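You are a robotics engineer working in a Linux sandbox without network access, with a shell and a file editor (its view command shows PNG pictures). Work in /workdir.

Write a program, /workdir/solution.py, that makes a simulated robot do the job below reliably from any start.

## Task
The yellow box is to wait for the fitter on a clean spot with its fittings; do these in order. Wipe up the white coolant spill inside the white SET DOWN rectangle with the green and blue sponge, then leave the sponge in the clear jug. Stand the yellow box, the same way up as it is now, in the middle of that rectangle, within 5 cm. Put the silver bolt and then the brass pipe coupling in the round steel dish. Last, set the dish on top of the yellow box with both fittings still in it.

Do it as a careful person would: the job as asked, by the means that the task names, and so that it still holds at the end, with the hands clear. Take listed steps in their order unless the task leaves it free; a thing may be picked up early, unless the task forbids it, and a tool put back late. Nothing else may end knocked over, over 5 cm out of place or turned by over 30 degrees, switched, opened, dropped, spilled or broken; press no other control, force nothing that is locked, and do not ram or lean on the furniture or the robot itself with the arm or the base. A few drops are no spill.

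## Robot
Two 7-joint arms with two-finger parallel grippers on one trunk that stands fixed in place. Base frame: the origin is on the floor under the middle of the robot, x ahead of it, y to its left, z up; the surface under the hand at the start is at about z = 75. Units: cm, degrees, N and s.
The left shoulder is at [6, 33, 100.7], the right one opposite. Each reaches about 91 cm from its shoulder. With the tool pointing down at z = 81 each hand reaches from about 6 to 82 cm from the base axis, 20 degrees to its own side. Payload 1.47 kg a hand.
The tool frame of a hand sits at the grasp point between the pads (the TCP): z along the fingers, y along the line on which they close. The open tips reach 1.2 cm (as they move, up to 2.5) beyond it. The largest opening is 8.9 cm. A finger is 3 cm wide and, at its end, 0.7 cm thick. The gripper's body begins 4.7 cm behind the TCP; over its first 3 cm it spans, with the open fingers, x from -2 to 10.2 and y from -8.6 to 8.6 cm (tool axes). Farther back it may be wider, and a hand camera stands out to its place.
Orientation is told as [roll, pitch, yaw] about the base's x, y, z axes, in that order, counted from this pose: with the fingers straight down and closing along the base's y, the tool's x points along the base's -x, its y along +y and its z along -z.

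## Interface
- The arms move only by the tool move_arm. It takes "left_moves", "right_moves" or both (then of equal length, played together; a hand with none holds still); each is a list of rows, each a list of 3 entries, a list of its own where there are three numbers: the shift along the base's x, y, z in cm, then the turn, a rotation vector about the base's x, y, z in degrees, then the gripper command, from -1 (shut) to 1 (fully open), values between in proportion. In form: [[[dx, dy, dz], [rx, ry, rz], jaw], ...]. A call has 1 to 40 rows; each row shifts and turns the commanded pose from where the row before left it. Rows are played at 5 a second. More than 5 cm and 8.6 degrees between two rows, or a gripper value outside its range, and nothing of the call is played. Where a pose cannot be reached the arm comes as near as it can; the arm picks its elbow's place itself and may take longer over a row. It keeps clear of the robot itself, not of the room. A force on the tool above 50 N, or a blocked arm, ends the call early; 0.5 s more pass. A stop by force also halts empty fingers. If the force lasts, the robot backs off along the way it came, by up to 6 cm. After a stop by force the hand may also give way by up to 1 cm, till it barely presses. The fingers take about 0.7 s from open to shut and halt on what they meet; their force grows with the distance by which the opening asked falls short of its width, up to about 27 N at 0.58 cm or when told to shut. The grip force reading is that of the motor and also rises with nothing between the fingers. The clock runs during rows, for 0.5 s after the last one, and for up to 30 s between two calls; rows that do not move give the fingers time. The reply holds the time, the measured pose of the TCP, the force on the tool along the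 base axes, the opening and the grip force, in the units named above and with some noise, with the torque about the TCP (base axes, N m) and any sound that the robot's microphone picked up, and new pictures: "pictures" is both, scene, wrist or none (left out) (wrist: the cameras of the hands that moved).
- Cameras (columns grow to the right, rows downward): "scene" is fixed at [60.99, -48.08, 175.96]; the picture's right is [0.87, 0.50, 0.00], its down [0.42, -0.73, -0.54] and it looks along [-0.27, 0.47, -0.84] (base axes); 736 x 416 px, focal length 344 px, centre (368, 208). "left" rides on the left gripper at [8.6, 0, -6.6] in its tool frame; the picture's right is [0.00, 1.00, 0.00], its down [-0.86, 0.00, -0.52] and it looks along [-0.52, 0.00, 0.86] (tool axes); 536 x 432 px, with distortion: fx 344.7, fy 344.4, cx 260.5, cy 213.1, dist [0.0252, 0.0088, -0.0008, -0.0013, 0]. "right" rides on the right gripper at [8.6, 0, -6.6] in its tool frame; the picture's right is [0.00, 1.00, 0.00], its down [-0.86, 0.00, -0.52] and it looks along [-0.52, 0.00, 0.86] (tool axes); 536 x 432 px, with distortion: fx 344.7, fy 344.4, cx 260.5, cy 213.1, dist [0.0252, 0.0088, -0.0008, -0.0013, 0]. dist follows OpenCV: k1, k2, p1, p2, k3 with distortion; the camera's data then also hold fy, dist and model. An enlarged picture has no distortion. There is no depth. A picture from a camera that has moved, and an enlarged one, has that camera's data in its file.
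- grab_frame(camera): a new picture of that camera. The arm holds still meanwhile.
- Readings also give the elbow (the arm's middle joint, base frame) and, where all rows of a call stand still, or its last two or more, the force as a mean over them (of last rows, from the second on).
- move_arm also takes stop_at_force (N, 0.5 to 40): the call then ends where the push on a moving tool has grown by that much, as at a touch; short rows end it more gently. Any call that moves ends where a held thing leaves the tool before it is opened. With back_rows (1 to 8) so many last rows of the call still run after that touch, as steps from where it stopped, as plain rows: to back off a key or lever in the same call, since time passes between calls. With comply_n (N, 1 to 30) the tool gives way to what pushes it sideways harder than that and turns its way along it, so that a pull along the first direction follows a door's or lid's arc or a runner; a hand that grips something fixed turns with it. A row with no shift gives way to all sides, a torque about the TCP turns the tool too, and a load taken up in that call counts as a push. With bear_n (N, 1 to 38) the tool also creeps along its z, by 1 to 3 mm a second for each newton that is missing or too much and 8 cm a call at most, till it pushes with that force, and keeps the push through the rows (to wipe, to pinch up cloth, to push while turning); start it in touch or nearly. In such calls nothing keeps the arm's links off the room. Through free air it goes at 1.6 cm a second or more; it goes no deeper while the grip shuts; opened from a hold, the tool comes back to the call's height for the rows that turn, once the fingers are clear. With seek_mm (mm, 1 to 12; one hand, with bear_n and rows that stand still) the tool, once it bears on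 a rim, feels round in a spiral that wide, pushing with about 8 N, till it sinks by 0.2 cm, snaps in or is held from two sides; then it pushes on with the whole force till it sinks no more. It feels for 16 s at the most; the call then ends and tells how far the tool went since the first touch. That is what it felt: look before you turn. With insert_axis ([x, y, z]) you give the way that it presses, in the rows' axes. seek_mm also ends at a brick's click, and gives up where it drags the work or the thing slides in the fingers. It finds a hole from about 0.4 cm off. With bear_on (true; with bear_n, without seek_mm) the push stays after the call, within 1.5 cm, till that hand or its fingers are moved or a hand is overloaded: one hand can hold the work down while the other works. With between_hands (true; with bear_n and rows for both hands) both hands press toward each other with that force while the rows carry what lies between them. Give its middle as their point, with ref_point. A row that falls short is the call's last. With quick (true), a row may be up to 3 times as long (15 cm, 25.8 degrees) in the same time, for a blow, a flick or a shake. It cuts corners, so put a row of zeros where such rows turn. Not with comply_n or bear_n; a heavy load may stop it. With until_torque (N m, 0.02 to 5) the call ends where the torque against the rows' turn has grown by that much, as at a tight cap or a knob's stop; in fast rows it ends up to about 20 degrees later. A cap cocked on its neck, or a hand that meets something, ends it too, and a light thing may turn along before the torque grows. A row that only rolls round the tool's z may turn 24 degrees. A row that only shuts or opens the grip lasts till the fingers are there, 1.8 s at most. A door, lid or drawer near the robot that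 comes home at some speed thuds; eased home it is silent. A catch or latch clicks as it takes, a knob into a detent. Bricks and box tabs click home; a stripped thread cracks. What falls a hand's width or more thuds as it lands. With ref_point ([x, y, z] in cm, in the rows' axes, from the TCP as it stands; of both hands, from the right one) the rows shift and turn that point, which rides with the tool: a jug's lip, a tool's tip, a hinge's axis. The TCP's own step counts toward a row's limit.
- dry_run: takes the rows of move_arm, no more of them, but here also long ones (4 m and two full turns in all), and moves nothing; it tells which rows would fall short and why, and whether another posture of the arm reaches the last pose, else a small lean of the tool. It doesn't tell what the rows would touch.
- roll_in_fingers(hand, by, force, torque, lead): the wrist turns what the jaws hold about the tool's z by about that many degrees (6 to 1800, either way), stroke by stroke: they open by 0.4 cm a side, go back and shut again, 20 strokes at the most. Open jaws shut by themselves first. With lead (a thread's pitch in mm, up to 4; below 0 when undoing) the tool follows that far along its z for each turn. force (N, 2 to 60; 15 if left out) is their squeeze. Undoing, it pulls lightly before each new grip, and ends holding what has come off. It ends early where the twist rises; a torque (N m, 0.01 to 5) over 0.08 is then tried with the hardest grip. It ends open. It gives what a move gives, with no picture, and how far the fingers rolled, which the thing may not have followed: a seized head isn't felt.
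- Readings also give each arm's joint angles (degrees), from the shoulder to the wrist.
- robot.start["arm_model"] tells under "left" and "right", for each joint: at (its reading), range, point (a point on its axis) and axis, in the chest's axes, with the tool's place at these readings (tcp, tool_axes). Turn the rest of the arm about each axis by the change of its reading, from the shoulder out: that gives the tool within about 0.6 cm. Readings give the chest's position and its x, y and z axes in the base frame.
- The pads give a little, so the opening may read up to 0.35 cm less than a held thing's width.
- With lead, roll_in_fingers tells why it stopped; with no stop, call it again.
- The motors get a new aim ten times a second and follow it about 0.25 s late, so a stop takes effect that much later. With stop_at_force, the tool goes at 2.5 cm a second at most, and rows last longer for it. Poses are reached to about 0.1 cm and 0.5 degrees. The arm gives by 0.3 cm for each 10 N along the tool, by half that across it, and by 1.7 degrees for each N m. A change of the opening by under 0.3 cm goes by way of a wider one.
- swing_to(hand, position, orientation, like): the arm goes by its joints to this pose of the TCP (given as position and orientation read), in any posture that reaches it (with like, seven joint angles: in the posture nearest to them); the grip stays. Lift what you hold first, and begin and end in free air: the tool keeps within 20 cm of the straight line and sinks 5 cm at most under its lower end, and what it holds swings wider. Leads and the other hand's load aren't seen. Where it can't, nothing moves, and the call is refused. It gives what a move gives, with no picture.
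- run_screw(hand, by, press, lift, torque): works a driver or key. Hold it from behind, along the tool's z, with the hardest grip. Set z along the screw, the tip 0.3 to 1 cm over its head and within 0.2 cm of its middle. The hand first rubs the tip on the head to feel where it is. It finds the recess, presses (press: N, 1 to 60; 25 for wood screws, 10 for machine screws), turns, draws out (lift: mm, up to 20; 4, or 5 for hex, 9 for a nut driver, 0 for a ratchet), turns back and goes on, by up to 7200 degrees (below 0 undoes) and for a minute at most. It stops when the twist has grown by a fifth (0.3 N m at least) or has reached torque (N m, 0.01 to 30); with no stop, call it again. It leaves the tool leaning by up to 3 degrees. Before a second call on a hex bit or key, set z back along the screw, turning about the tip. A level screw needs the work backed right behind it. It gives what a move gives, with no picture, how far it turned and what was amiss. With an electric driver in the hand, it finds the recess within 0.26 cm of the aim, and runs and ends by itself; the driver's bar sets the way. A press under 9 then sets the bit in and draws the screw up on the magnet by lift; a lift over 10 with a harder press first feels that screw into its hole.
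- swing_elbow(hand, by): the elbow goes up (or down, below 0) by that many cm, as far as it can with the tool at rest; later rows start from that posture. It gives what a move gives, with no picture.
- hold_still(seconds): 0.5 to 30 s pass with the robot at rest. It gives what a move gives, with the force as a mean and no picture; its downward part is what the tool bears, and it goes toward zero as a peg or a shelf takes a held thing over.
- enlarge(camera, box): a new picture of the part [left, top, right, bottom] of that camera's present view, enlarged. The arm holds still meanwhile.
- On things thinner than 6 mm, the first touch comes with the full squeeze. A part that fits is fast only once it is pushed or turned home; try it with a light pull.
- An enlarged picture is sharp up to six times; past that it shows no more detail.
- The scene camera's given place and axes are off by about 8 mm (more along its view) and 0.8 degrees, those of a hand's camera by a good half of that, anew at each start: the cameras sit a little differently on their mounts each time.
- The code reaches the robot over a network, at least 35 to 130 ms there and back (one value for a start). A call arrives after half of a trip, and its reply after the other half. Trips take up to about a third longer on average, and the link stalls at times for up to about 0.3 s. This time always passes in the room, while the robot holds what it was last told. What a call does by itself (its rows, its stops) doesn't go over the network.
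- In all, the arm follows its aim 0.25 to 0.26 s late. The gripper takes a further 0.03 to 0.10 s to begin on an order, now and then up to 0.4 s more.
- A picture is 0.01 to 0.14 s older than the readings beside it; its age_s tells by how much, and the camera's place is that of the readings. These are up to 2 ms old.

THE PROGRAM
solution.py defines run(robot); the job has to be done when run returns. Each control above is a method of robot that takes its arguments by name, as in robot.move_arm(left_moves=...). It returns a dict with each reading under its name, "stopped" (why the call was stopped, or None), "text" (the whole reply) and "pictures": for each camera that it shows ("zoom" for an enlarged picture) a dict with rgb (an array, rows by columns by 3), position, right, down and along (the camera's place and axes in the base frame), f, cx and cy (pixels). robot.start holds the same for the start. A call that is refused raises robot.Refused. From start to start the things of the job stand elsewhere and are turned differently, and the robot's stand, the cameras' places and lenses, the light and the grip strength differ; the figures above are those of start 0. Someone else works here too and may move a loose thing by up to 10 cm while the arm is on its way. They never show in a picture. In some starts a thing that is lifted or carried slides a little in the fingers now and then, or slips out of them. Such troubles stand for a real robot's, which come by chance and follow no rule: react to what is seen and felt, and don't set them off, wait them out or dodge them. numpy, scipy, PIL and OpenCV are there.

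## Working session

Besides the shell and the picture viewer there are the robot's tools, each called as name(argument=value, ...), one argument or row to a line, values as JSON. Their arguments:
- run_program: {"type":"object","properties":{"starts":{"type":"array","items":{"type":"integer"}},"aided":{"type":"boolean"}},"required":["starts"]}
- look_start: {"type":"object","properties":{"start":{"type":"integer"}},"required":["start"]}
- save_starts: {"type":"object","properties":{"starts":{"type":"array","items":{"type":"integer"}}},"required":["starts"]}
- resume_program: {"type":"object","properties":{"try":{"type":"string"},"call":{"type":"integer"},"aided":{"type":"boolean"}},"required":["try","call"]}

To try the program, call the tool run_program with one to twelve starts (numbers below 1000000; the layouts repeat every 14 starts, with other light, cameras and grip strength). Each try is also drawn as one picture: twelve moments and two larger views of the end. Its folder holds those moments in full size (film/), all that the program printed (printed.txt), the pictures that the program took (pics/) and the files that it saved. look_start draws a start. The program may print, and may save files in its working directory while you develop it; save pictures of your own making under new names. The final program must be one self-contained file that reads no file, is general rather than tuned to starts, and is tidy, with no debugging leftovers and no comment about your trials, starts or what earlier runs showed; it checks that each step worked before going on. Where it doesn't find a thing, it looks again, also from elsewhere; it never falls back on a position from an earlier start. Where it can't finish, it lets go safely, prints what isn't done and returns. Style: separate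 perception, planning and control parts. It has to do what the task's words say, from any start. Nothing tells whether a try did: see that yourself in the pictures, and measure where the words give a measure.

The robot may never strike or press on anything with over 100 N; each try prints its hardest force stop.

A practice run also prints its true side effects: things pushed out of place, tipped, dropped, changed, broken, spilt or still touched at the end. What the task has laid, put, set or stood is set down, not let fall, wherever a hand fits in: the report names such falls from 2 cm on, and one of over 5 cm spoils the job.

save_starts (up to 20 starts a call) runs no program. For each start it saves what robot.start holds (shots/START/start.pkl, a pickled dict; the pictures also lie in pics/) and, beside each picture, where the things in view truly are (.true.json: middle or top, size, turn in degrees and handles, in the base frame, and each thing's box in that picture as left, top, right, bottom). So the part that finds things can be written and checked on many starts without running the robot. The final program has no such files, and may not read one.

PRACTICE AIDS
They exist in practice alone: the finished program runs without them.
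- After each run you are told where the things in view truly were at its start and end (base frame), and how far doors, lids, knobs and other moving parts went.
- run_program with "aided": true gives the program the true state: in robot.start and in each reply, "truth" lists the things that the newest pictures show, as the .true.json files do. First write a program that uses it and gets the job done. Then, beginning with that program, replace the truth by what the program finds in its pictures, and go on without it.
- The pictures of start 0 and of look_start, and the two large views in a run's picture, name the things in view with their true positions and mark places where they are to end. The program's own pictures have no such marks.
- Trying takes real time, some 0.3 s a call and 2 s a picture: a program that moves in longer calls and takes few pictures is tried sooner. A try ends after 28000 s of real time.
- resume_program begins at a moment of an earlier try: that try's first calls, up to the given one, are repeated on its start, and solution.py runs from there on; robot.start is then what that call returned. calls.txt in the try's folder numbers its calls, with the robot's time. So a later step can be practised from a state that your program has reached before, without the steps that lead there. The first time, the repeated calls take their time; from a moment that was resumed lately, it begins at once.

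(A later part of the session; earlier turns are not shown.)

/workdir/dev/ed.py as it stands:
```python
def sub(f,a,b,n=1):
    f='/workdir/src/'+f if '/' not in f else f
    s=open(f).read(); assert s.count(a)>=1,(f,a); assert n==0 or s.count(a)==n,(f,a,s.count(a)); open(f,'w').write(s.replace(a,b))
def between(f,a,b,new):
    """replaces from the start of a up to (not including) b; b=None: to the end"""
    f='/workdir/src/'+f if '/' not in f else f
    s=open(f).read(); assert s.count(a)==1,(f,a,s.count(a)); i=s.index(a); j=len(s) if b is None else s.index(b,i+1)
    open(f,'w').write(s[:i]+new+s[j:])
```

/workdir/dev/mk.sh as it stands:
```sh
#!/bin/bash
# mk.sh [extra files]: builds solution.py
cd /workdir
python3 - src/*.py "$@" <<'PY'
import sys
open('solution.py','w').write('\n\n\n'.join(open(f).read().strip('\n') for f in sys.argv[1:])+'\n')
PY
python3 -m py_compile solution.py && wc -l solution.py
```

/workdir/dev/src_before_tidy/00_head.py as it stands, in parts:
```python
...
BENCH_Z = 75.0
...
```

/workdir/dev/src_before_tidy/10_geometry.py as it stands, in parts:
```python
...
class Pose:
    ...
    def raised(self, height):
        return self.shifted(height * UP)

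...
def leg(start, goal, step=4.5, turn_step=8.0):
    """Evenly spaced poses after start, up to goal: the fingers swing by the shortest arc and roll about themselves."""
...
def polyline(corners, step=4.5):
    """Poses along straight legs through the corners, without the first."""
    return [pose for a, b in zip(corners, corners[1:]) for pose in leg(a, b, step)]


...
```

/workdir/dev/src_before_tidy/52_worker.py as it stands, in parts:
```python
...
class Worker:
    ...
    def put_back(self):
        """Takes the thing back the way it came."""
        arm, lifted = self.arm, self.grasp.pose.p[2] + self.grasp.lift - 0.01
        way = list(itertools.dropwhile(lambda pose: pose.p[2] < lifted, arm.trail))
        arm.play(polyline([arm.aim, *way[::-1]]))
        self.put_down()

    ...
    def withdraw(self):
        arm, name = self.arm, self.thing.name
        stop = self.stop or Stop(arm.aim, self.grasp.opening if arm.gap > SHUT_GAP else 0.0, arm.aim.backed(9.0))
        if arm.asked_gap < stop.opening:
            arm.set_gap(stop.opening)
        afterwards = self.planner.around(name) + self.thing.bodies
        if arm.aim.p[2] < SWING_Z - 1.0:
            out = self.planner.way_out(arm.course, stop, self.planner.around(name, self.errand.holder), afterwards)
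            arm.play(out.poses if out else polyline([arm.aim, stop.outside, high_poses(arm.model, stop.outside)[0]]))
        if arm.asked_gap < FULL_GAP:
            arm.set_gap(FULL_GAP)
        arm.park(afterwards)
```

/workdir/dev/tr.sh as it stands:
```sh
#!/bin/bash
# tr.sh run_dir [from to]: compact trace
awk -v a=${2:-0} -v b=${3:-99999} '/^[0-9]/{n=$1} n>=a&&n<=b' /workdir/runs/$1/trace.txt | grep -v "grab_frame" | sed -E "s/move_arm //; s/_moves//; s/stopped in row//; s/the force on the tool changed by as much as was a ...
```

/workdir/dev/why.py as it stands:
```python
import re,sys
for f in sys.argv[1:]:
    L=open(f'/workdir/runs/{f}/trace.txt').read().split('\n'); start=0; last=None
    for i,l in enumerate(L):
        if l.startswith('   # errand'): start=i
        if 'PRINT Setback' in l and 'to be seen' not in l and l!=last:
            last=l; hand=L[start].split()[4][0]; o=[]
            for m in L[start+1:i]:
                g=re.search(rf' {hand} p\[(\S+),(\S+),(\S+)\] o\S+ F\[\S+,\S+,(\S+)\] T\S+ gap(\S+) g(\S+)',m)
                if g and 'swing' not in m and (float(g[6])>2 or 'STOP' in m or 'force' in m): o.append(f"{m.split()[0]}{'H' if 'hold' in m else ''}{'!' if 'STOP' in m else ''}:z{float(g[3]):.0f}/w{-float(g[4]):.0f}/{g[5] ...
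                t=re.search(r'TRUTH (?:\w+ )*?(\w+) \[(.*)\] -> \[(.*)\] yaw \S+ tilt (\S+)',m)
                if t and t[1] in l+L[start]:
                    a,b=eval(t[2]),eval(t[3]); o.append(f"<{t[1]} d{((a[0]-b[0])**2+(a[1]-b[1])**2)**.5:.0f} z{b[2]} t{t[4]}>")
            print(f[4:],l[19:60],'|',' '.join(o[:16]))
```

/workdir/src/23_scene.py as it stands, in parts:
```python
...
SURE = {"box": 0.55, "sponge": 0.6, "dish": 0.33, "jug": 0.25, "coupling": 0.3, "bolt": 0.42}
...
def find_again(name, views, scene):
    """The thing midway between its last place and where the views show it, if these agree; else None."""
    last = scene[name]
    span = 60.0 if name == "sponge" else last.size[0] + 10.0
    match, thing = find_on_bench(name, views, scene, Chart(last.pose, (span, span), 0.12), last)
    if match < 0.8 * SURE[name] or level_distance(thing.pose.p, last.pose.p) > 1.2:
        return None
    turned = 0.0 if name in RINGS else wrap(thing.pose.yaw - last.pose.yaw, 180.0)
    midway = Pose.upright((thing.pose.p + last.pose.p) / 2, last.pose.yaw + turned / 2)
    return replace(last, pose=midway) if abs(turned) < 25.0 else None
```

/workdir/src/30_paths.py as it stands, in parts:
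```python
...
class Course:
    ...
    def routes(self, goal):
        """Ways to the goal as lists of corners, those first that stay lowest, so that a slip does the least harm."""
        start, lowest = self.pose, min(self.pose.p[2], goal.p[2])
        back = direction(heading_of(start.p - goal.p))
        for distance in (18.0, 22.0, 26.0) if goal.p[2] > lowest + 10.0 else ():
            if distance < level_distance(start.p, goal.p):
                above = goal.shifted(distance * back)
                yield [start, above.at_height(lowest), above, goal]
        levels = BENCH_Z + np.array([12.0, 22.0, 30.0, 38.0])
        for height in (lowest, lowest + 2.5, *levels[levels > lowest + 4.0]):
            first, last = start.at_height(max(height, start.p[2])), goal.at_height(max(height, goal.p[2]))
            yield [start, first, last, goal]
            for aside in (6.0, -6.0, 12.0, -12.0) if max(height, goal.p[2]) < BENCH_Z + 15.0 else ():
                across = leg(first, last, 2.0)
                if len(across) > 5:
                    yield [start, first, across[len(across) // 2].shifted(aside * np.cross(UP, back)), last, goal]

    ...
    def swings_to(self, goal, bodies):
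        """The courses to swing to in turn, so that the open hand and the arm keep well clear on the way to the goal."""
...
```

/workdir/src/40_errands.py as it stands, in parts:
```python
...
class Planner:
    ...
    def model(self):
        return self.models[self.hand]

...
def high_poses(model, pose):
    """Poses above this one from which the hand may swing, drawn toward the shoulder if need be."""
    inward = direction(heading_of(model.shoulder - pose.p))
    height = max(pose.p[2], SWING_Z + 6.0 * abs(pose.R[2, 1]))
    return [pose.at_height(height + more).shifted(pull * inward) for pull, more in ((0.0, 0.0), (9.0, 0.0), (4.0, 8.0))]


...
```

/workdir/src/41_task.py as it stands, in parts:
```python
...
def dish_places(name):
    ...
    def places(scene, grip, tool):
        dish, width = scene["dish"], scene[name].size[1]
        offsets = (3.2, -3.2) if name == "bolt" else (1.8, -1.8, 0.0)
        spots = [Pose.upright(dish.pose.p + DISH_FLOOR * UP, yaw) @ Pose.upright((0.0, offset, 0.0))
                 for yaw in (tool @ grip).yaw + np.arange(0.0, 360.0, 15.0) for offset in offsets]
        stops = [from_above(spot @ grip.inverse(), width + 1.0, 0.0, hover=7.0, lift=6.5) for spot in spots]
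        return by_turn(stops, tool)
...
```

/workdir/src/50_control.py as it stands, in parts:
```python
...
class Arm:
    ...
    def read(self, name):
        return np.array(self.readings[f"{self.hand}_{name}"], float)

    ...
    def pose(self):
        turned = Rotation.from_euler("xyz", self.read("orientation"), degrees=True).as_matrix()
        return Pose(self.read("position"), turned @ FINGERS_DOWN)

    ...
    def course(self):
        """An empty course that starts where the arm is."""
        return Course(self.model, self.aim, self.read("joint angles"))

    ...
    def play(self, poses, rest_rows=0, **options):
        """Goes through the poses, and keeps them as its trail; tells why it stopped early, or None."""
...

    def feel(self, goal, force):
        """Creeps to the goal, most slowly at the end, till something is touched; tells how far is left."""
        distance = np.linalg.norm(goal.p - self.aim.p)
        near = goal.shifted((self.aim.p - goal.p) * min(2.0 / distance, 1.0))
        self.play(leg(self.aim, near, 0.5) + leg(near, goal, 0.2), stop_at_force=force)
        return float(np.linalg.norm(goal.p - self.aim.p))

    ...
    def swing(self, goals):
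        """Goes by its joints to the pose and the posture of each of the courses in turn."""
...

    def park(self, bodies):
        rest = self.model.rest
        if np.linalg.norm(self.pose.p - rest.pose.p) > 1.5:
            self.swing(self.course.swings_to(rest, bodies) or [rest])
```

```bash
cd /workdir && python3 dev/why.py 015_start{44,49,51,53,56,57}; F='s/ q\[[^]]*\]?//; s/hold_still.* r p/hold r p/'; W=330 dev/tr.sh 015_start51 138 145 | sed -E "$F" | cut -c1-150; W=200 dev/tr.sh 015_start49 84 90 | grep "#";  W=330 dev/tr.sh 015_start58 104 114 | cut -c1-200; W=330 dev/tr.sh 015_start57 111 119 | sed -E "$F" | cut -c1-150
```

```text
start44  the right arm stopped: stopped in row 5  | 108:z88/w-0/8.88 112:z78/w0/3.54 113:z78/w-1/0.96 114:z81/w0/0.96 <bolt d0 z78.8 t1> 115H:z81/w1/0.96 116!:z86/w0/0.01 <bolt d11 z75.7 t60> 117H:z86/w0/0.01 118:z106/w-0/0.01
start44  the coupling isn't in the hand. | 189:z87/w-0/8.84 193:z78/w0/5.37 <coupling d7 z76.4 t0> 194:z78/w-0/0.01 195:z81/w1/0.01 196H:z81/w-1/0.01 197H:z81/w0/0.01 198:z106/w-0/0.01
start49  the jug isn't where it was. | 78:z86/w-0/8.87 82:z78/w0/8.87 83:z78/w-3/3.47 <sponge d1 z76.6 tNone> 84:z81/w-0/3.44 <sponge d0 z79.0 tNone> 85H:z81/w0/3.44 86:z101/w-2/3.44 <sponge d36 z95.9 tNone> 87H:z101/w-0/3.44 89H:z101/w0/3.44 90:z81/w1/3.44 <sponge d36 z78.9 tNone> 91!:z78/w-2/3.44 <sponge d0 z76.6 tNone>
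start49  the dish isn't in the hand. | 222:z88/w1/8.82 226:z79/w-0/3.05 227:z79/w-2/0.62 228:z82/w-0/0.74 <dish d0 z77.9 t9> 229H:z82/w-0/0.74 230H:z82/w-0/0.72 231!:z80/w-1/0.55 <dish d0 z77.1 t0>
start51  the bolt isn't in the hand. | 134:z88/w-0/8.86 138:z78/w0/3.57 139:z78/w-0/0.93 140:z81/w0/0.93 <bolt d0 z78.8 t0> 141H:z81/w0/0.93 142:z85/w0/0.01 <bolt d17 z77.3 t0> 143H:z86/w-0/0.01 144H:z86/w-1/0.01 145!:z86/w-0/0.01
start53  the bolt isn't in the hand. | 107:z88/w0/8.86 111:z78/w-1/3.57 <bolt d6 z75.9 t0> 112:z78/w0/0.0 113:z81/w0/0.0 114H:z81/w0/0.0 115H:z81/w-0/0.0 116:z106/w0/0.0
start56  the coupling isn't in the hand. | 18:z88/w-0/8.88 22:z78/w0/5.26 <coupling d6 z76.4 t0> 23:z78/w-0/0.01 24:z81/w-1/0.01 25H:z81/w0/0.01 26H:z81/w-1/0.01 27:z106/w1/0.01
start57  the box isn't in the hand. | 107:z96/w-0/8.86 110:z97/w-0/2.95 112:z96/w0/0.19 113:z98/w10/0.19 <box d1 z86.9 t2> 114H:z98/w10/0.19 115:z98/w5/0.25 <box d46 z86.8 t3> 116H:z98/w4/0.25 117H:z98/w4/0.25 118!:z96/w1/0.2 <box d0 z85.8 t0>
start57  the coupling isn't in the hand. | 164:z88/w1/8.88 168:z78/w-0/5.29 <coupling d10 z76.4 t0> 169:z78/w0/0.03 170:z81/w-0/0.03 171H:z81/w0/0.03 172H:z81/w0/0.03 173:z107/w1/0.03
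138 t321.5 {'right': 26, F: 5.0} r p[49.17,-24.28,77.68] o[-0.2,-0.1,-167.1] F[0.5,0.2,-0.4] gap3.57 g0.1
139 t323.7 {'right': 4} r p[49.21,-24.36,77.7] o[-0.2,-0.1,-167.6] F[-0.1,-1.0,0.2] gap0.93 g22.3
140 t324.9 {'right': 3} r p[49.18,-24.36,80.61] o[-0.2,-0.1,-167.6] F[-0.4,-0.6,-0.1] gap0.93 g21.8
      TRUTH bolt [49.4, -24.4, 75.9] -> [49.4, -24.4, 78.8] yaw 11.0 tilt 0
141 t326.2 hold r p[49.2,-24.36,80.6] o[-0.2,-0.1,-167.6] F[0.3,-0.3,-0.4] T[0.01,0.01,0.01] gap0.93 g21.9 q[10,10,1,134,0,36,-1]
142 t327.9 {'right': 5} r p[36.48,-36.84,85.44] o[-0.3,0.0,-167.6] F[0.2,0.5,-0.4] gap0.01 g17.6
      TRUTH bolt [49.4, -24.4, 78.8] -> [37.6, -37.0, 77.3] yaw -40.0 tilt 0
143 t329.2 hold r p[36.53,-36.84,85.5] o[-0.2,-0.1,-167.7] F[-0.6,0.2,0.5] T[0.01,-0.03,0.01] gap0.01 g17.8 q[0,-22,-8,158,-4,44,-17]
144 t330.6 hold r p[36.52,-36.84,85.5] o[-0.2,-0.1,-167.7] F[0.0,1.0,0.7] T[0.04,0.0,0.02] gap0.01 g18.1 q[0,-22,-8,158,-4,44,-17]
145 t331.4 {'right': 7} r p[36.59,-36.84,85.62] o[-0.2,0.0,-167.6] F[-0.2,-0.7,0.4] gap0.01 g18.1 STOP  1: the held thing left the tool; the commanded
   # again (last [28.6, 14.7]) jug 0.19@[28.4,14.6]
104 t246.8 {'right': 20} r p[63.71,22.44,98.11] o[89.7,0.1,-97.6] F[-0.9,-0.2,-9.9] gap0.2 g24.7 q[52,59,12,61,-111,74,30]
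      TRUTH yellow box [61.7, -25.8, 87.0] -> [65.9, 22.2, 87.4] yaw -8.0 tilt 1
105 t248.2 hold_still {'seconds': 0.8} l p[30.07,37.04,124.66] o[-0.2,-0.1,119.9] F[0.2,0.5,-1.4] gap8.89 g0.1 q[-10,-33,0,98,0,114,-70] r p[63.71,22.41,98.07] o[89.9,-0.2,-98.1] F[0.7,0.6,-10.5] T[0.
106 t251.0 {'right': 12, F: 8.0} r p[63.65,22.38,96.48] o[90.6,0.0,-98.2] F[-0.1,0.1,-5.2] gap0.2 g24.7 q[53,61,12,60,-111,75,31] STOP  11: TOUCH
      TRUTH yellow box [65.9, 22.1, 87.4] -> [65.9, 22.1, 85.8] yaw -9.0 tilt 0
107 t253.6 {'right': 3} r p[63.61,22.4,96.26] o[90.1,-0.1,-98.2] F[-0.3,0.1,-0.3] gap1.98 g0.1 q[52,61,12,60,-111,75,31]
108 t255.9 {'right': 8} r p[54.76,23.77,111.83] o[89.5,0.1,-97.8] F[-0.3,0.9,0.1] gap1.98 g0.0 q[58,42,14,70,-103,80,20]
109 t258.1 {'right': 5} r p[54.76,23.78,111.84] o[89.5,0.1,-97.8] F[-0.4,-0.3,-0.1] gap8.89 g0.2 q[58,42,14,70,-103,80,20]
110 swing_to REFUSED it found no way there; nothing moved
   # PRINT Setback: the right arm refused: it found no way there; nothing moved.
111 t261.2 swing_to  r p[29.94,-37.01,124.69] o[0.2,0.0,-119.9] F[0.3,-0.6,-0.4] gap8.89 g0.0 q[-10,-33,0,98,0,114,-70]
112 t263.4 swing_to  l p[45.95,27.93,118.95] o[-0.1,18.2,34.7] F[-0.3,-0.2,-0.2] gap8.89 g0.1 q[0,3,0,75,12,116,-142]
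114 t267.1 swing_to  l p[57.98,31.99,111.05] o[-0.2,19.8,180.0] F[-0.7,0.4,0.2] gap8.89 g0.0 q[-2,-8,3,108,0,60,1]
112 t269.9 {'right': 4} r p[59.45,-36.31,96.49] o[-90.0,0.0,80.1] F[0.2,-0.5,-0.3] gap0.19 g19.1
113 t271.0 {'right': 2} r p[59.32,-36.22,97.65] o[-88.9,0.1,80.1] F[-0.8,1.0,-10.5] gap0.19 g19.5
      TRUTH yellow box [62.0, -36.8, 85.8] -> [61.5, -36.7, 86.9] yaw 0.0 tilt 2
114 t272.4 hold r p[59.34,-36.24,97.84] o[-89.8,-0.1,80.1] F[-0.4,-0.1,-10.0] T[0.07,0.5,0.0] gap0.19 g19.9 q[6,-3,-6,150,-168,58,-97]
115 t277.0 {'right': 20} r p[63.65,13.16,97.71] o[-88.6,-0.3,72.1] F[0.4,0.5,-4.9] gap0.25 g19.8
      TRUTH yellow box [61.7, -36.7, 87.1] -> [67.1, 9.3, 86.8] yaw -11.0 tilt 3
116 t278.4 hold r p[63.64,13.15,97.82] o[-88.7,-0.3,72.1] F[0.0,0.7,-4.5] T[0.48,0.59,0.0] gap0.25 g20.0 q[44,50,18,78,-109,84,-145]
117 t279.8 hold r p[63.64,13.15,97.81] o[-88.7,-0.3,72.1] F[0.8,0.3,-4.4] T[0.45,0.6,-0.03] gap0.25 g19.9 q[44,50,18,78,-109,84,-145]
118 t282.8 {'right': 12, F: 8.0} r p[63.57,13.21,96.5] o[-90.2,0.0,72.0] F[-1.4,1.6,-1.1] gap0.2 g19.7 STOP  12: TOUCH
      TRUTH yellow box [67.1, 9.2, 86.9] -> [67.4, 9.0, 85.8] yaw -11.0 tilt 0
119 t284.4 {'right': 4} r p[63.63,13.13,96.46] o[-90.2,0.0,72.0] F[-0.5,0.0,0.6] gap3.01 g0.1
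```

```bash
cd /workdir && python3 - <<'EOF'
exec(open('/workdir/dev/ed.py').read())
f='50_control.py'
sub(f,'''    def feel(self''','''    def retreat(self, poses):
        """Goes through the poses, and after a stop once more through those that are left."""
        self.trail = []
        if self.play(poses):
            self.play(polyline([self.aim, *poses[len(self.trail):]]))

    def feel(self''')
between(f,'    def park',None,'''    def park(self, bodies):
        """Swings to its rest, from a little higher up if the first swing fails."""
        rest = self.model.rest
        if np.linalg.norm(self.pose.p - rest.pose.p) < 1.5:
            return
        try:
            self.swing(self.course.swings_to(rest, bodies) or [rest])
        except Setback:
            self.play(leg(self.aim, self.aim.raised(5.0)))
            self.swing(self.course.swings_to(rest, bodies) or [rest])
''')
f='52_worker.py'
sub(f,'arm.play(polyline([arm.aim, *way[::-1]]))','arm.retreat(polyline([arm.aim, *way[::-1]]))')
sub(f,'''            arm.play(out.poses if out else polyline([arm.aim, stop.outside, high_poses(arm.model, stop.outside)[0]]))
''','''            straight_up = polyline([arm.aim, stop.outside, high_poses(arm.model, stop.outside)[0]])
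            arm.retreat(out.poses if out else straight_up)
''')
sub('23_scene.py','if match < 0.8 * SURE[name] or','if match < 0.5 * SURE[name] or')
sub('41_task.py','hover=7.0, lift=6.5','hover=7.0, lift=4.6')
f='30_paths.py'
sub(f,'''        start, lowest = self.pose, min(self.pose.p[2], goal.p[2])
''','''        start, (lowest, highest) = self.pose, sorted((self.pose.p[2], goal.p[2]))
''')
sub(f,'''        levels = BENCH_Z + np.array([12.0, 22.0, 30.0, 38.0])
        for height in (lowest, lowest + 2.5, *levels[levels > lowest + 4.0]):
''','''        levels = np.array([lowest + 2.5, highest, *(BENCH_Z + np.array([12.0, 22.0, 30.0, 38.0]))])
        for height in (lowest, *np.sort(levels[levels > lowest + 2.0])):
''')
EOF
grep -n "def routes" -A18 src/30_paths.py; dev/mk.sh dev/spy.py dev/hook.py; cat v/p1.txt v/p2.txt > v/pold.txt; (python3 dev/plantest.py 0 1 2 3 4 5 6 > v/p1.txt 2>&1 &); python3 dev/plantest.py 7 8 9 10 11 12 13 > v/p2.txt 2>&1; sleep 10; cat v/p1.txt v/p2.txt > v/pnew.txt; grep -c NONE v/pold.txt v/pnew.txt; for k in wipe stow box bolt coupling dish "aside bolt" "aside coupling"; do for f in pold pnew; do echo -n "$k $f: "; grep "  $k:" v/$f.txt | grep -o "top[0-9.]*" | sed 's/top//' | tr '\n' ' '; echo; done; done
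```

```text
169:    def routes(self, goal):
170-        """Ways to the goal as lists of corners, those first that stay lowest, so that a slip does the least harm."""
171-        start, (lowest, highest) = self.pose, sorted((self.pose.p[2], goal.p[2]))
172-        back = direction(heading_of(start.p - goal.p))
173-        for distance in (18.0, 22.0, 26.0) if goal.p[2] > lowest + 10.0 else ():
174-            if distance < level_distance(start.p, goal.p):
175-                above = goal.shifted(distance * back)
176-                yield [start, above.at_height(lowest), above, goal]
177-        levels = np.array([lowest + 2.5, highest, *(BENCH_Z + np.array([12.0, 22.0, 30.0, 38.0]))])
178-        for height in (lowest, *np.sort(levels[levels > lowest + 2.0])):
179-            first, last = start.at_height(max(height, start.p[2])), goal.at_height(max(height, goal.p[2]))
180-            yield [start, first, last, goal]
181-            for aside in (6.0, -6.0, 12.0, -12.0) if max(height, goal.p[2]) < BENCH_Z + 15.0 else ():
182-                across = leg(first, last, 2.0)
183-                if len(across) > 5:
184-                    yield [start, first, across[len(across) // 2].shifted(aside * np.cross(UP, back)), last, goal]
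185-
186-    def travel(self, goal, shape, bodies, margin=1.5, step=4.5):
187-        """The course continued to the goal by the first free route, or None."""
1951 solution.py
v/pold.txt:2
v/pnew.txt:2
wipe pold: 81.4 81.4 81.4 81.4 81.4 81.4 81.4 81.4 81.4 81.4 81.4 81.4 81.4 81.4 81.4 81.4 
wipe pnew: 81.4 81.4 81.4 81.4 81.4 81.4 81.4 81.4 81.4 81.4 81.4 81.4 81.4 81.4 81.4 81.4 
stow pold: 105.0 105.0 105.0 105.0 105.0 105.0 101.4 105.0 101.4 105.0 105.0 105.0 101.4 105.0 
stow pnew: 101.4 101.4 101.4 101.4 101.4 101.4 101.4 101.4 101.4 101.4 101.4 101.4 101.4 101.4 
box pold: 98.0 98.0 98.0 98.0 98.0 98.0 98.0 98.0 98.0 98.0 98.0 98.0 98.0 98.0 
box pnew: 98.0 98.0 98.0 98.0 98.0 98.0 98.0 98.0 98.0 98.0 98.0 98.0 98.0 98.0 
bolt pold: 85.5 85.5 85.5 85.5 85.5 85.5 85.5 85.5 85.5 85.5 85.5 85.5 85.5 85.5 
bolt pnew: 83.6 83.6 83.6 83.6 83.6 83.6 83.6 83.6 83.6 83.6 83.6 83.6 83.6 83.6 
coupling pold: 85.6 85.6 85.6 85.6 85.6 85.6 85.6 85.6 85.6 85.6 85.6 85.6 85.6 85.6 
coupling pnew: 83.7 83.7 83.7 83.7 83.7 83.7 83.7 83.7 83.7 83.7 83.7 83.7 83.7 83.7 
dish pold: 104.5 104.5 104.5 104.5 104.5 105.0 104.5 105.0 104.5 105.0 104.5 104.6 104.5 104.5 
dish pnew: 104.5 104.5 104.5 104.5 104.5 104.5 104.5 104.6 104.5 104.5 104.5 104.6 104.5 104.5 
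aside bolt pold: 80.6 81.0 105.0 
aside bolt pnew: 80.6 81.0 105.0 
aside coupling pold: 80.7 81.2 80.5 80.7 
aside coupling pnew: 80.7 81.2 80.5 80.7 
```

```bash
cd /workdir && ls && cat dev/mk.sh && wc -l src/*.py && dev/mk.sh dev/spy.py dev/hook.py && wc -l solution.py
```

```text
__pycache__
dev
pics
runs
shots
solution.py
src
start0
v
#!/bin/bash
# mk.sh [extra files]: builds solution.py
cd /workdir
python3 - src/*.py "$@" <<'PY'
import sys
open('solution.py','w').write('\n\n\n'.join(open(f).read().strip('\n') for f in sys.argv[1:])+'\n')
PY
python3 -m py_compile solution.py && wc -l solution.py
   58 src/00_head.py
  172 src/10_geometry.py
  128 src/20_views.py
   98 src/21_area.py
  151 src/22_things.py
  153 src/23_scene.py
  206 src/30_paths.py
  198 src/40_errands.py
  235 src/41_task.py
  118 src/50_control.py
  110 src/51_lookout.py
  153 src/52_worker.py
   99 src/60_job.py
 1879 total
1951 solution.py
1951 solution.py
```

run_program(
  starts=[59,60,61,62,63,64,65,66,67,68,69,70],
  aided=true,
)

```text
start 59: the program ran to its end; ended at 449 s after 190 calls; force stops 0; side effects: none; picture: runs/016_start59/film.png
truly, at the start (base frame, cm): sponge middle [50.3, 3.7, 76.6]; measuring jug middle [41.8, 24.0, 82.2], turned 132.0 degrees; yellow box middle [62.0, -32.8, 85.8], turned 0.0 degrees; fixture table set-down area top [66.0, 12.0, 75.0], turned -180.0 degrees; bolt middle [45.9, -13.3, 75.9], turned 125.0 degrees; steel parts dish middle [38.3, -28.3, 77.1], turned -116.0 degrees; brass coupling middle [35.6, 4.9, 76.4], turned 143.0 degrees
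truly, at the end (base frame, cm): sponge middle [42.7, 23.0, 80.1]; measuring jug middle [41.8, 23.9, 82.2], turned 132.0 degrees; yellow box middle [66.1, 11.9, 85.8], turned 0.0 degrees; bolt middle [65.5, 8.3, 98.9], turned 165.0 degrees; steel parts dish middle [66.6, 11.3, 98.7], turned -76.0 degrees; brass coupling middle [66.9, 13.1, 99.4], turned 170.0 degrees
truly, parts that move: outer green start button slides from 0 (shut) to 4 (open) mm: -0 at the start, -0 to -0 on the way, -0 at the end; blue reset button slides from 0 (shut) to 4 (open) mm: -0 at the start, -0 to -0 on the way, -0 at the end; red emergency stop slides from 0 (shut) to 8 (open) mm: 0 at the start, 0 to 0 on the way, 0 at the end; power switch turns from 0 (shut) to 90 (open) degrees: 90 at the start, 90 to 90 on the way, 90 at the end
[190] The job is done.

start 60: the program ran to its end; ended at 519 s after 223 calls; force stops 0; side effects: none; picture: runs/016_start60/film.png
truly, at the start (base frame, cm): sponge middle [56.8, -7.7, 76.6]; measuring jug middle [41.8, 33.4, 82.2], turned -111.0 degrees; yellow box middle [62.0, -31.6, 85.8], turned 0.0 degrees; fixture table set-down area top [66.0, 17.0, 75.0], turned -180.0 degrees; bolt middle [34.9, -3.2, 75.9], turned -116.0 degrees; steel parts dish middle [42.0, -44.1, 77.1], turned 105.0 degrees; brass coupling middle [34.0, 6.9, 76.4], turned 5.0 degrees
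truly, at the end (base frame, cm): sponge middle [42.5, 34.8, 80.1]; measuring jug middle [41.7, 33.5, 82.2], turned -111.0 degrees; yellow box middle [66.0, 17.1, 85.8], turned 0.0 degrees; bolt middle [63.4, 17.8, 98.9], turned -113.0 degrees; steel parts dish middle [66.6, 16.5, 98.7], turned 106.0 degrees; brass coupling middle [68.4, 17.3, 99.4], turned -69.0 degrees
truly, parts that move: outer green start button slides from 0 (shut) to 4 (open) mm: -0 at the start, -0 to -0 on the way, -0 at the end; blue reset button slides from 0 (shut) to 4 (open) mm: -0 at the start, -0 to -0 on the way, -0 at the end; red emergency stop slides from 0 (shut) to 8 (open) mm: 0 at the start, 0 to 0 on the way, 0 at the end; power switch turns from 0 (shut) to 90 (open) degrees: 90 at the start, 90 to 90 on the way, 90 at the end
[139] Setback: the coupling isn't where it was.
[155] Setback: the coupling isn't where it was.
[223] The job is done.

start 61: the program ran to its end; ended at 560 s after 240 calls; force stops 0; side effects: none; picture: runs/016_start61/film.png
truly, at the start (base frame, cm): sponge middle [56.4, -9.0, 76.6]; measuring jug middle [31.2, 19.0, 82.2], turned -103.0 degrees; yellow box middle [57.0, -27.2, 85.8], turned 0.0 degrees; fixture table set-down area top [61.0, 22.0, 75.0], turned 180.0 degrees; bolt middle [28.5, -7.7, 75.9], turned 27.0 degrees; steel parts dish middle [31.7, -23.8, 77.1], turned 90.0 degrees; brass coupling middle [46.9, -6.1, 76.4], turned 84.0 degrees
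truly, at the end (base frame, cm): sponge middle [31.4, 20.4, 80.1]; measuring jug middle [31.2, 18.9, 82.2], turned -103.0 degrees; yellow box middle [61.0, 22.3, 85.8], turned -7.0 degrees; bolt middle [64.2, 23.0, 98.9], turned -63.0 degrees; steel parts dish middle [61.5, 21.6, 98.7], turned 11.0 degrees; brass coupling middle [60.3, 20.1, 99.4], turned -26.0 degrees
truly, parts that move: outer green start button slides from 0 (shut) to 4 (open) mm: -0 at the start, -0 to -0 on the way, -0 at the end; blue reset button slides from 0 (shut) to 4 (open) mm: -0 at the start, -0 to -0 on the way, -0 at the end; red emergency stop slides from 0 (shut) to 8 (open) mm: 0 at the start, 0 to 0 on the way, 0 at the end; power switch turns from 0 (shut) to 90 (open) degrees: 90 at the start, 90 to 90 on the way, 90 at the end
[240] The job is done.

start 62: the program ran to its end; ended at 555 s after 242 calls; force stops 0; side effects: none; picture: runs/016_start62/film.png
truly, at the start (base frame, cm): sponge middle [52.0, -6.1, 76.6]; measuring jug middle [43.0, 36.9, 82.2], turned 159.0 degrees; yellow box middle [57.0, -36.0, 85.8], turned 0.0 degrees; fixture table set-down area top [61.0, 12.0, 75.0], turned 180.0 degrees; bolt middle [42.9, -12.5, 75.9], turned -98.0 degrees; steel parts dish middle [33.1, -38.2, 77.1], turned -78.0 degrees; brass coupling middle [54.2, -15.3, 76.4], turned 16.0 degrees
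truly, at the end (base frame, cm): sponge middle [44.8, 36.5, 80.1]; measuring jug middle [43.2, 37.1, 82.2], turned 160.0 degrees; yellow box middle [61.2, 12.4, 85.8], turned -1.0 degrees; bolt middle [60.9, 8.5, 98.9], turned -20.0 degrees; steel parts dish middle [61.7, 11.8, 98.7], turned 1.0 degrees; brass coupling middle [62.4, 13.4, 99.4], turned -10.0 degrees
truly, parts that move: outer green start button slides from 0 (shut) to 4 (open) mm: -0 at the start, -0 to -0 on the way, -0 at the end; blue reset button slides from 0 (shut) to 4 (open) mm: -0 at the start, -0 to -0 on the way, -0 at the end; red emergency stop slides from 0 (shut) to 8 (open) mm: 0 at the start, 0 to 0 on the way, 0 at the end; power switch turns from 0 (shut) to 90 (open) degrees: 90 at the start, 90 to 90 on the way, 90 at the end; pressure knob turns from 0 (shut) to 240 (open) degrees: 150 at the start, 150 to 150 on the way, 150 at the end; inner green start button slides from 0 (shut) to 4 (open) mm: -0 at the start, -0 to -0 on the way, -0 at the end
[174] Setback: the coupling isn't in the hand.
[242] The job is done.

start 63: the program ran to its end; ended at 510 s after 219 calls; force stops 0; side effects: none; picture: runs/016_start63/film.png
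truly, at the start (base frame, cm): sponge middle [59.3, -2.5, 76.6]; measuring jug middle [30.0, 14.3, 82.2], turned -15.0 degrees; yellow box middle [52.0, -35.4, 85.8], turned 0.0 degrees; fixture table set-down area top [56.0, 12.0, 75.0], turned 180.0 degrees; bolt middle [48.1, -9.8, 75.9], turned 41.0 degrees; steel parts dish middle [32.3, -34.9, 77.1], turned -147.0 degrees; brass coupling middle [30.5, -20.1, 76.4], turned -3.0 degrees
truly, at the end (base frame, cm): sponge middle [29.2, 15.0, 80.1]; measuring jug middle [29.9, 14.6, 82.2], turned -15.0 degrees; yellow box middle [56.3, 13.8, 85.8], turned 9.0 degrees; bolt middle [55.7, 10.7, 98.9], turned 162.0 degrees; steel parts dish middle [57.0, 13.7, 98.7], turned -32.0 degrees; brass coupling middle [58.7, 14.4, 99.4], turned 111.0 degrees
truly, parts that move: outer green start button slides from 0 (shut) to 4 (open) mm: -0 at the start, -0 to -0 on the way, -0 at the end; blue reset button slides from 0 (shut) to 4 (open) mm: -0 at the start, -0 to -0 on the way, -0 at the end; red emergency stop slides from 0 (shut) to 8 (open) mm: 0 at the start, 0 to 0 on the way, 0 at the end; power switch turns from 0 (shut) to 90 (open) degrees: 90 at the start, 90 to 90 on the way, 90 at the end
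[219] The job is done.

start 64: the program ran to its end; ended at 499 s after 218 calls; force stops 0; side effects: none; picture: runs/016_start64/film.png
truly, at the start (base frame, cm): sponge middle [58.5, 27.3, 76.6]; measuring jug middle [39.2, 38.5, 82.2], turned 135.0 degrees; yellow box middle [62.0, -28.7, 85.8], turned 0.0 degrees; fixture table set-down area top [66.0, 17.0, 75.0], turned 180.0 degrees; bolt middle [58.3, -10.1, 75.9], turned 57.0 degrees; steel parts dish middle [43.5, -33.2, 77.1], turned 88.0 degrees; brass coupling middle [36.8, -11.5, 76.4], turned 117.0 degrees
truly, at the end (base frame, cm): sponge middle [40.1, 37.5, 80.1]; measuring jug middle [39.2, 38.4, 82.2], turned 135.0 degrees; yellow box middle [66.2, 17.2, 85.8], turned 1.0 degrees; bolt middle [64.0, 18.2, 98.9], turned 59.0 degrees; steel parts dish middle [66.7, 16.6, 98.7], turned 90.0 degrees; brass coupling middle [68.5, 15.7, 99.4], turned 73.0 degrees
truly, parts that move: outer green start button slides from 0 (shut) to 4 (open) mm: -0 at the start, -0 to -0 on the way, -0 at the end; blue reset button slides from 0 (shut) to 4 (open) mm: -0 at the start, -0 to -0 on the way, -0 at the end; red emergency stop slides from 0 (shut) to 8 (open) mm: 0 at the start, 0 to 0 on the way, 0 at the end; power switch turns from 0 (shut) to 90 (open) degrees: 90 at the start, 90 to 90 on the way, 90 at the end
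[218] The job is done.

start 65: the program ran to its end; ended at 498 s after 218 calls; force stops 0; side effects: none; picture: runs/016_start65/film.png
truly, at the start (base frame, cm): sponge middle [63.0, -0.6, 76.6]; measuring jug middle [38.3, 31.9, 82.2], turned 155.0 degrees; yellow box middle [62.0, -32.2, 85.8], turned 0.0 degrees; fixture table set-down area top [66.0, 17.0, 75.0], turned 180.0 degrees; bolt middle [49.4, -24.3, 75.9], turned 12.0 degrees; steel parts dish middle [37.3, -40.0, 77.1], turned -1.0 degrees; brass coupling middle [52.2, -0.7, 76.4], turned 113.0 degrees
truly, at the end (base frame, cm): sponge middle [39.6, 31.3, 80.1]; measuring jug middle [38.2, 31.8, 82.2], turned 155.0 degrees; yellow box middle [66.0, 16.9, 85.8], turned 1.0 degrees; bolt middle [66.2, 19.2, 98.9], turned 10.0 degrees; steel parts dish middle [66.7, 16.1, 98.7], turned 0.0 degrees; brass coupling middle [65.9, 14.2, 99.4], turned 158.0 degrees
truly, parts that move: outer green start button slides from 0 (shut) to 4 (open) mm: -0 at the start, -0 to -0 on the way, -0 at the end; blue reset button slides from 0 (shut) to 4 (open) mm: -0 at the start, -0 to -0 on the way, -0 at the end; red emergency stop slides from 0 (shut) to 8 (open) mm: 0 at the start, 0 to 0 on the way, 0 at the end; power switch turns from 0 (shut) to 90 (open) degrees: 90 at the start, 90 to 90 on the way, 90 at the end
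[218] The job is done.

start 66: the program ran to its end; ended at 552 s after 240 calls; force stops 0; side effects: none; picture: runs/016_start66/film.png
truly, at the start (base frame, cm): sponge middle [57.9, -4.5, 76.6]; measuring jug middle [29.8, 25.0, 82.2], turned 57.0 degrees; yellow box middle [52.0, -23.2, 85.8], turned 0.0 degrees; fixture table set-down area top [56.0, 22.0, 75.0], turned -180.0 degrees; bolt middle [48.2, 1.6, 75.9], turned 147.0 degrees; steel parts dish middle [29.4, -9.7, 77.1], turned -141.0 degrees; brass coupling middle [35.9, 8.9, 76.4], turned -39.0 degrees
truly, at the end (base frame, cm): sponge middle [29.0, 23.8, 80.1]; measuring jug middle [29.8, 25.0, 82.2], turned 57.0 degrees; yellow box middle [57.7, 22.0, 85.8], turned 8.0 degrees; bolt middle [57.8, 18.2, 98.9], turned 179.0 degrees; steel parts dish middle [58.2, 21.6, 98.7], turned -103.0 degrees; brass coupling middle [58.2, 23.2, 99.4], turned -2.0 degrees
truly, parts that move: outer green start button slides from 0 (shut) to 4 (open) mm: -0 at the start, -0 to -0 on the way, -0 at the end; blue reset button slides from 0 (shut) to 4 (open) mm: -0 at the start, -0 to -0 on the way, -0 at the end; red emergency stop slides from 0 (shut) to 8 (open) mm: 0 at the start, 0 to 0 on the way, 0 at the end; power switch turns from 0 (shut) to 90 (open) degrees: 90 at the start, 90 to 90 on the way, 90 at the end
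[240] The job is done.

start 67: the program ran to its end; ended at 438 s after 191 calls; force stops 0; side effects: none; picture: runs/016_start67/film.png
truly, at the start (base frame, cm): sponge middle [61.3, 1.9, 76.6]; measuring jug middle [32.4, 25.4, 82.2], turned 28.0 degrees; yellow box middle [62.7, -20.5, 85.8], turned 0.0 degrees; fixture table set-down area top [61.0, 17.0, 75.0], turned 180.0 degrees; bolt middle [39.5, -9.4, 75.9], turned 60.0 degrees; steel parts dish middle [37.7, -38.4, 77.1], turned -144.0 degrees; brass coupling middle [44.3, 7.5, 76.4], turned -34.0 degrees
truly, at the end (base frame, cm): sponge middle [31.0, 24.5, 80.1]; measuring jug middle [32.3, 25.4, 82.2], turned 28.0 degrees; yellow box middle [61.0, 17.4, 85.8], turned 0.0 degrees; bolt middle [58.9, 18.5, 98.9], turned 56.0 degrees; steel parts dish middle [61.7, 16.8, 98.7], turned -148.0 degrees; brass coupling middle [63.2, 16.3, 99.4], turned -98.0 degrees
truly, parts that move: outer green start button slides from 0 (shut) to 4 (open) mm: -0 at the start, -0 to -0 on the way, -0 at the end; blue reset button slides from 0 (shut) to 4 (open) mm: -0 at the start, -0 to -0 on the way, -0 at the end; red emergency stop slides from 0 (shut) to 8 (open) mm: 0 at the start, 0 to 0 on the way, 0 at the end; power switch turns from 0 (shut) to 90 (open) degrees: 90 at the start, 90 to 90 on the way, 90 at the end
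[191] The job is done.

start 68: the program ran to its end; ended at 604 s after 264 calls; force stops 0; side effects: none; picture: runs/016_start68/film.png
truly, at the start (base frame, cm): sponge middle [53.5, -13.1, 76.6]; measuring jug middle [37.4, 33.6, 82.2], turned -4.0 degrees; yellow box middle [62.0, -32.1, 85.8], turned 0.0 degrees; fixture table set-down area top [66.0, 17.0, 75.0], turned 180.0 degrees; bolt middle [45.5, -23.9, 75.9], turned -32.0 degrees; steel parts dish middle [35.9, -39.1, 77.1], turned 7.0 degrees; brass coupling middle [40.3, -9.6, 76.4], turned 111.0 degrees
truly, at the end (base frame, cm): sponge middle [36.0, 33.6, 80.1]; measuring jug middle [37.4, 33.6, 82.2], turned -4.0 degrees; yellow box middle [66.1, 17.0, 85.8], turned 0.0 degrees; bolt middle [65.2, 15.4, 98.9], turned -64.0 degrees; steel parts dish middle [66.7, 16.5, 98.7], turned -15.0 degrees; brass coupling middle [69.0, 20.3, 99.4], turned 149.0 degrees
truly, parts that move: outer green start button slides from 0 (shut) to 4 (open) mm: -0 at the start, -0 to -0 on the way, -0 at the end; blue reset button slides from 0 (shut) to 4 (open) mm: -0 at the start, -0 to -0 on the way, -0 at the end; red emergency stop slides from 0 (shut) to 8 (open) mm: 0 at the start, 0 to 0 on the way, 0 at the end; power switch turns from 0 (shut) to 90 (open) degrees: 90 at the start, 90 to 90 on the way, 90 at the end
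[167] Setback: the bolt isn't in the hand.
[264] The job is done.

start 69: the program ran to its end; ended at 451 s after 191 calls; force stops 0; side effects: none; picture: runs/016_start69/film.png
truly, at the start (base frame, cm): sponge middle [57.4, -11.2, 76.6]; measuring jug middle [33.1, 38.4, 82.2], turned -157.0 degrees; yellow box middle [57.0, -30.6, 85.8], turned 0.0 degrees; fixture table set-down area top [61.0, 17.0, 75.0], turned 180.0 degrees; bolt middle [31.3, -13.4, 75.9], turned 61.0 degrees; steel parts dish middle [33.2, -40.9, 77.1], turned -174.0 degrees; brass coupling middle [28.1, 17.3, 76.4], turned 85.0 degrees
truly, at the end (base frame, cm): sponge middle [34.3, 39.0, 80.1]; measuring jug middle [33.1, 38.4, 82.2], turned -157.0 degrees; yellow box middle [61.0, 17.2, 85.8], turned 0.0 degrees; bolt middle [61.6, 13.5, 98.9], turned 178.0 degrees; steel parts dish middle [61.6, 16.7, 98.7], turned -55.0 degrees; brass coupling middle [62.4, 18.3, 99.4], turned 172.0 degrees
truly, parts that move: outer green start button slides from 0 (shut) to 4 (open) mm: -0 at the start, -0 to -0 on the way, -0 at the end; blue reset button slides from 0 (shut) to 4 (open) mm: -0 at the start, -0 to -0 on the way, -0 at the end; red emergency stop slides from 0 (shut) to 8 (open) mm: 0 at the start, 0 to 0 on the way, 0 at the end; power switch turns from 0 (shut) to 90 (open) degrees: 90 at the start, 90 to 90 on the way, 90 at the end
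[191] The job is done.

start 70: the program ran to its end; ended at 515 s after 219 calls; force stops 0; side effects: none; picture: runs/016_start70/film.png
truly, at the start (base frame, cm): sponge middle [48.2, 9.2, 76.6]; measuring jug middle [44.0, 39.7, 82.2], turned 76.0 degrees; yellow box middle [57.0, -31.4, 85.8], turned 0.0 degrees; fixture table set-down area top [61.0, 12.0, 75.0], turned 180.0 degrees; bolt middle [35.6, 12.3, 75.9], turned -127.0 degrees; steel parts dish middle [32.4, -25.1, 77.1], turned 119.0 degrees; brass coupling middle [51.2, -6.2, 76.4], turned -65.0 degrees
truly, at the end (base frame, cm): sponge middle [43.5, 38.2, 80.1]; measuring jug middle [44.0, 39.7, 82.2], turned 76.0 degrees; yellow box middle [62.8, 9.1, 85.8], turned -3.0 degrees; bolt middle [60.6, 10.0, 98.9], turned -125.0 degrees; steel parts dish middle [63.5, 8.5, 98.7], turned 120.0 degrees; brass coupling middle [65.1, 7.7, 99.4], turned -111.0 degrees
truly, parts that move: outer green start button slides from 0 (shut) to 4 (open) mm: -0 at the start, -0 to -0 on the way, -0 at the end; blue reset button slides from 0 (shut) to 4 (open) mm: -0 at the start, -0 to -0 on the way, -0 at the end; red emergency stop slides from 0 (shut) to 8 (open) mm: 0 at the start, 0 to 0 on the way, 0 at the end; power switch turns from 0 (shut) to 90 (open) degrees: 90 at the start, 90 to 90 on the way, 90 at the end; inner green start button slides from 0 (shut) to 4 (open) mm: -0 at the start, -0 to -0 on the way, -0 at the end
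[219] The job is done.
```

```bash
cd /workdir && python3 dev/why.py 016_start60 016_start62 016_start68 2>&1 | cut -c1-220 | head -80; ls runs/016_start70; grep -h "again" runs/016_start*/trace.txt | cut -c1-160 | head -70
```

```text
start60  the coupling isn't where it was. | 136:z88/w-1/8.87
start62  the coupling isn't in the hand. | 163:z88/w0/8.83 167:z78/w-0/5.28 <coupling d7 z76.4 t0> 168:z78/w-0/0.01 169:z81/w0/0.01 170H:z81/w0/0.01 171H:z81/w0/0.01 172:z106/w0/0.01
start68  the bolt isn't in the hand. | 156:z88/w0/8.91 160:z78/w0/3.58 <bolt d8 z75.9 t0> 161:z78/w-0/0.02 162:z81/w1/0.02 163H:z81/w0/0.02 164H:z81/w1/0.02 165:z106/w1/0.02
calls.txt
film
film.png
log.pkl
pics
printed.txt
solution.py
trace.txt
   # again (last [50.2, 3.7]) sponge 1.00@[50.2,3.7]
   # again (last [63.9, -2.1]) sponge 1.00@[64.2,-2.1]
   # again (last [42.8, 22.9]) jug 0.32@[42.7,22.8]
   # again (last [45.9, -13.4]) bolt 0.82@[46.1,-13.7]
   # again (last [38.3, -28.3]) dish 0.48@[38.3,-28.4]
   # again (last [35.7, 5.0]) coupling 0.83@[35.6,4.8]
   # again (last [38.2, -28.3]) dish 0.47@[38.3,-28.3]
   # again (last [38.3, -28.3]) dish 0.57@[38.5,-28.4]
   # again (last [56.8, -7.9]) sponge 1.00@[56.7,-7.8]
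   # again (last [64.0, 3.2]) sponge 1.00@[63.9,3.2]
   # again (last [42.2, 34.8]) jug 0.32@[42.2,34.8]
   # again (last [35.2, -3.2]) bolt 0.70@[35.1,-3.1]
   # again (last [42.1, -44.1]) dish 0.49@[41.6,-43.9]
   # again (last [34.4, 6.7]) coupling 0.50@[33.2,6.8]
   # again (last [34.5, 6.7]) coupling 0.71@[31.5,6.8]
   # again (last [34.4, 6.7]) coupling 0.53@[33.8,6.8]
   # again (last [42.1, -44.0]) dish 0.40@[42.1,-44.1]
   # again (last [42.1, -44.0]) dish 0.55@[42.0,-43.9]
   # again (last [56.4, -9.1]) sponge 1.00@[56.3,-9.1]
   # again (last [56.5, -3.6]) sponge 1.00@[56.5,-3.4]
   # again (last [58.9, 8.3]) sponge 1.00@[58.9,8.1]
   # again (last [31.5, 20.5]) jug 0.31@[31.5,20.5]
   # again (last [46.9, -6.1]) coupling 0.94@[46.9,-6.3]
   # again (last [28.8, -7.6]) bolt 0.76@[28.3,-7.9]
   # again (last [31.6, -24.0]) dish 0.49@[31.9,-23.7]
   # again (last [44.0, -0.9]) coupling 0.91@[44.1,-0.8]
   # again (last [31.6, -24.0]) dish 0.43@[31.5,-24.1]
   # again (last [31.7, -24.0]) dish 0.60@[31.6,-23.8]
   # again (last [52.0, -6.1]) sponge 1.00@[51.9,-6.0]
   # again (last [58.8, -2.1]) sponge 1.00@[58.8,-2.1]
   # again (last [44.5, 36.4]) jug 0.29@[44.4,36.4]
   # again (last [54.2, -15.4]) coupling 0.95@[54.3,-15.4]
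   # again (last [43.0, -12.5]) bolt 0.64@[42.9,-12.0]
   # again (last [32.9, -38.5]) dish 0.44@[32.9,-38.3]
   # again (last [36.9, -5.1]) coupling 0.60@[36.8,-5.2]
   # again (last [30.7, -2.8]) coupling 0.58@[30.5,-2.9]
   # again (last [33.0, -38.5]) dish 0.39@[32.9,-38.6]
   # again (last [32.9, -38.5]) dish 0.57@[33.0,-38.5]
   # again (last [48.1, -9.6]) bolt 0.72@[47.9,-10.0]
   # again (last [59.3, -2.5]) sponge 1.00@[59.3,-2.4]
   # again (last [59.1, -2.0]) sponge 0.99@[59.1,-1.9]
   # again (last [28.7, 14.7]) jug 0.16@[28.5,14.8]
   # again (last [37.7, -10.0]) bolt 0.71@[37.9,-9.8]
   # again (last [32.2, -34.9]) dish 0.50@[32.1,-34.9]
   # again (last [30.5, -20.1]) coupling 0.58@[30.3,-20.2]
   # again (last [32.2, -34.9]) dish 0.43@[32.3,-35.1]
   # again (last [32.2, -34.9]) dish 0.63@[32.1,-34.8]
   # again (last [58.5, 27.4]) sponge 1.00@[58.5,27.4]
   # again (last [63.8, 3.2]) sponge 1.00@[63.8,3.1]
   # again (last [40.1, 37.6]) jug 0.32@[40.1,37.6]
   # again (last [58.3, -10.0]) bolt 0.64@[57.9,-10.4]
   # again (last [45.9, -3.2]) bolt 0.57@[46.3,-2.8]
   # again (last [43.4, -33.4]) dish 0.49@[43.4,-33.1]
   # again (last [36.8, -11.4]) coupling 0.92@[36.6,-11.1]
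   # again (last [43.4, -33.4]) dish 0.43@[43.6,-33.3]
   # again (last [43.4, -33.4]) dish 0.55@[43.3,-32.9]
   # again (last [63.0, -0.7]) sponge 1.00@[63.0,-0.7]
   # again (last [63.7, 3.2]) sponge 1.00@[63.7,3.0]
   # again (last [39.5, 31.3]) jug 0.23@[39.6,31.2]
   # again (last [52.2, -0.8]) coupling 0.68@[52.3,-1.0]
   # again (last [49.2, -24.3]) bolt 0.72@[49.4,-24.3]
   # again (last [37.1, -40.1]) dish 0.45@[37.2,-39.9]
   # again (last [47.0, 2.3]) coupling 0.90@[47.0,2.5]
   # again (last [37.1, -40.1]) dish 0.40@[37.2,-40.2]
   # again (last [37.2, -40.2]) dish 0.55@[37.3,-39.9]
   # again (last [48.3, 1.4]) bolt 0.59@[48.8,0.9]
   # again (last [58.1, -4.6]) sponge 1.00@[58.1,-4.6]
   # again (last [58.1, 1.0]) sponge 1.00@[57.9,1.2]
   # again (last [58.8, 8.1]) sponge 1.00@[58.7,8.0]
   # again (last [28.9, 23.9]) jug 0.30@[28.9,23.9]
```

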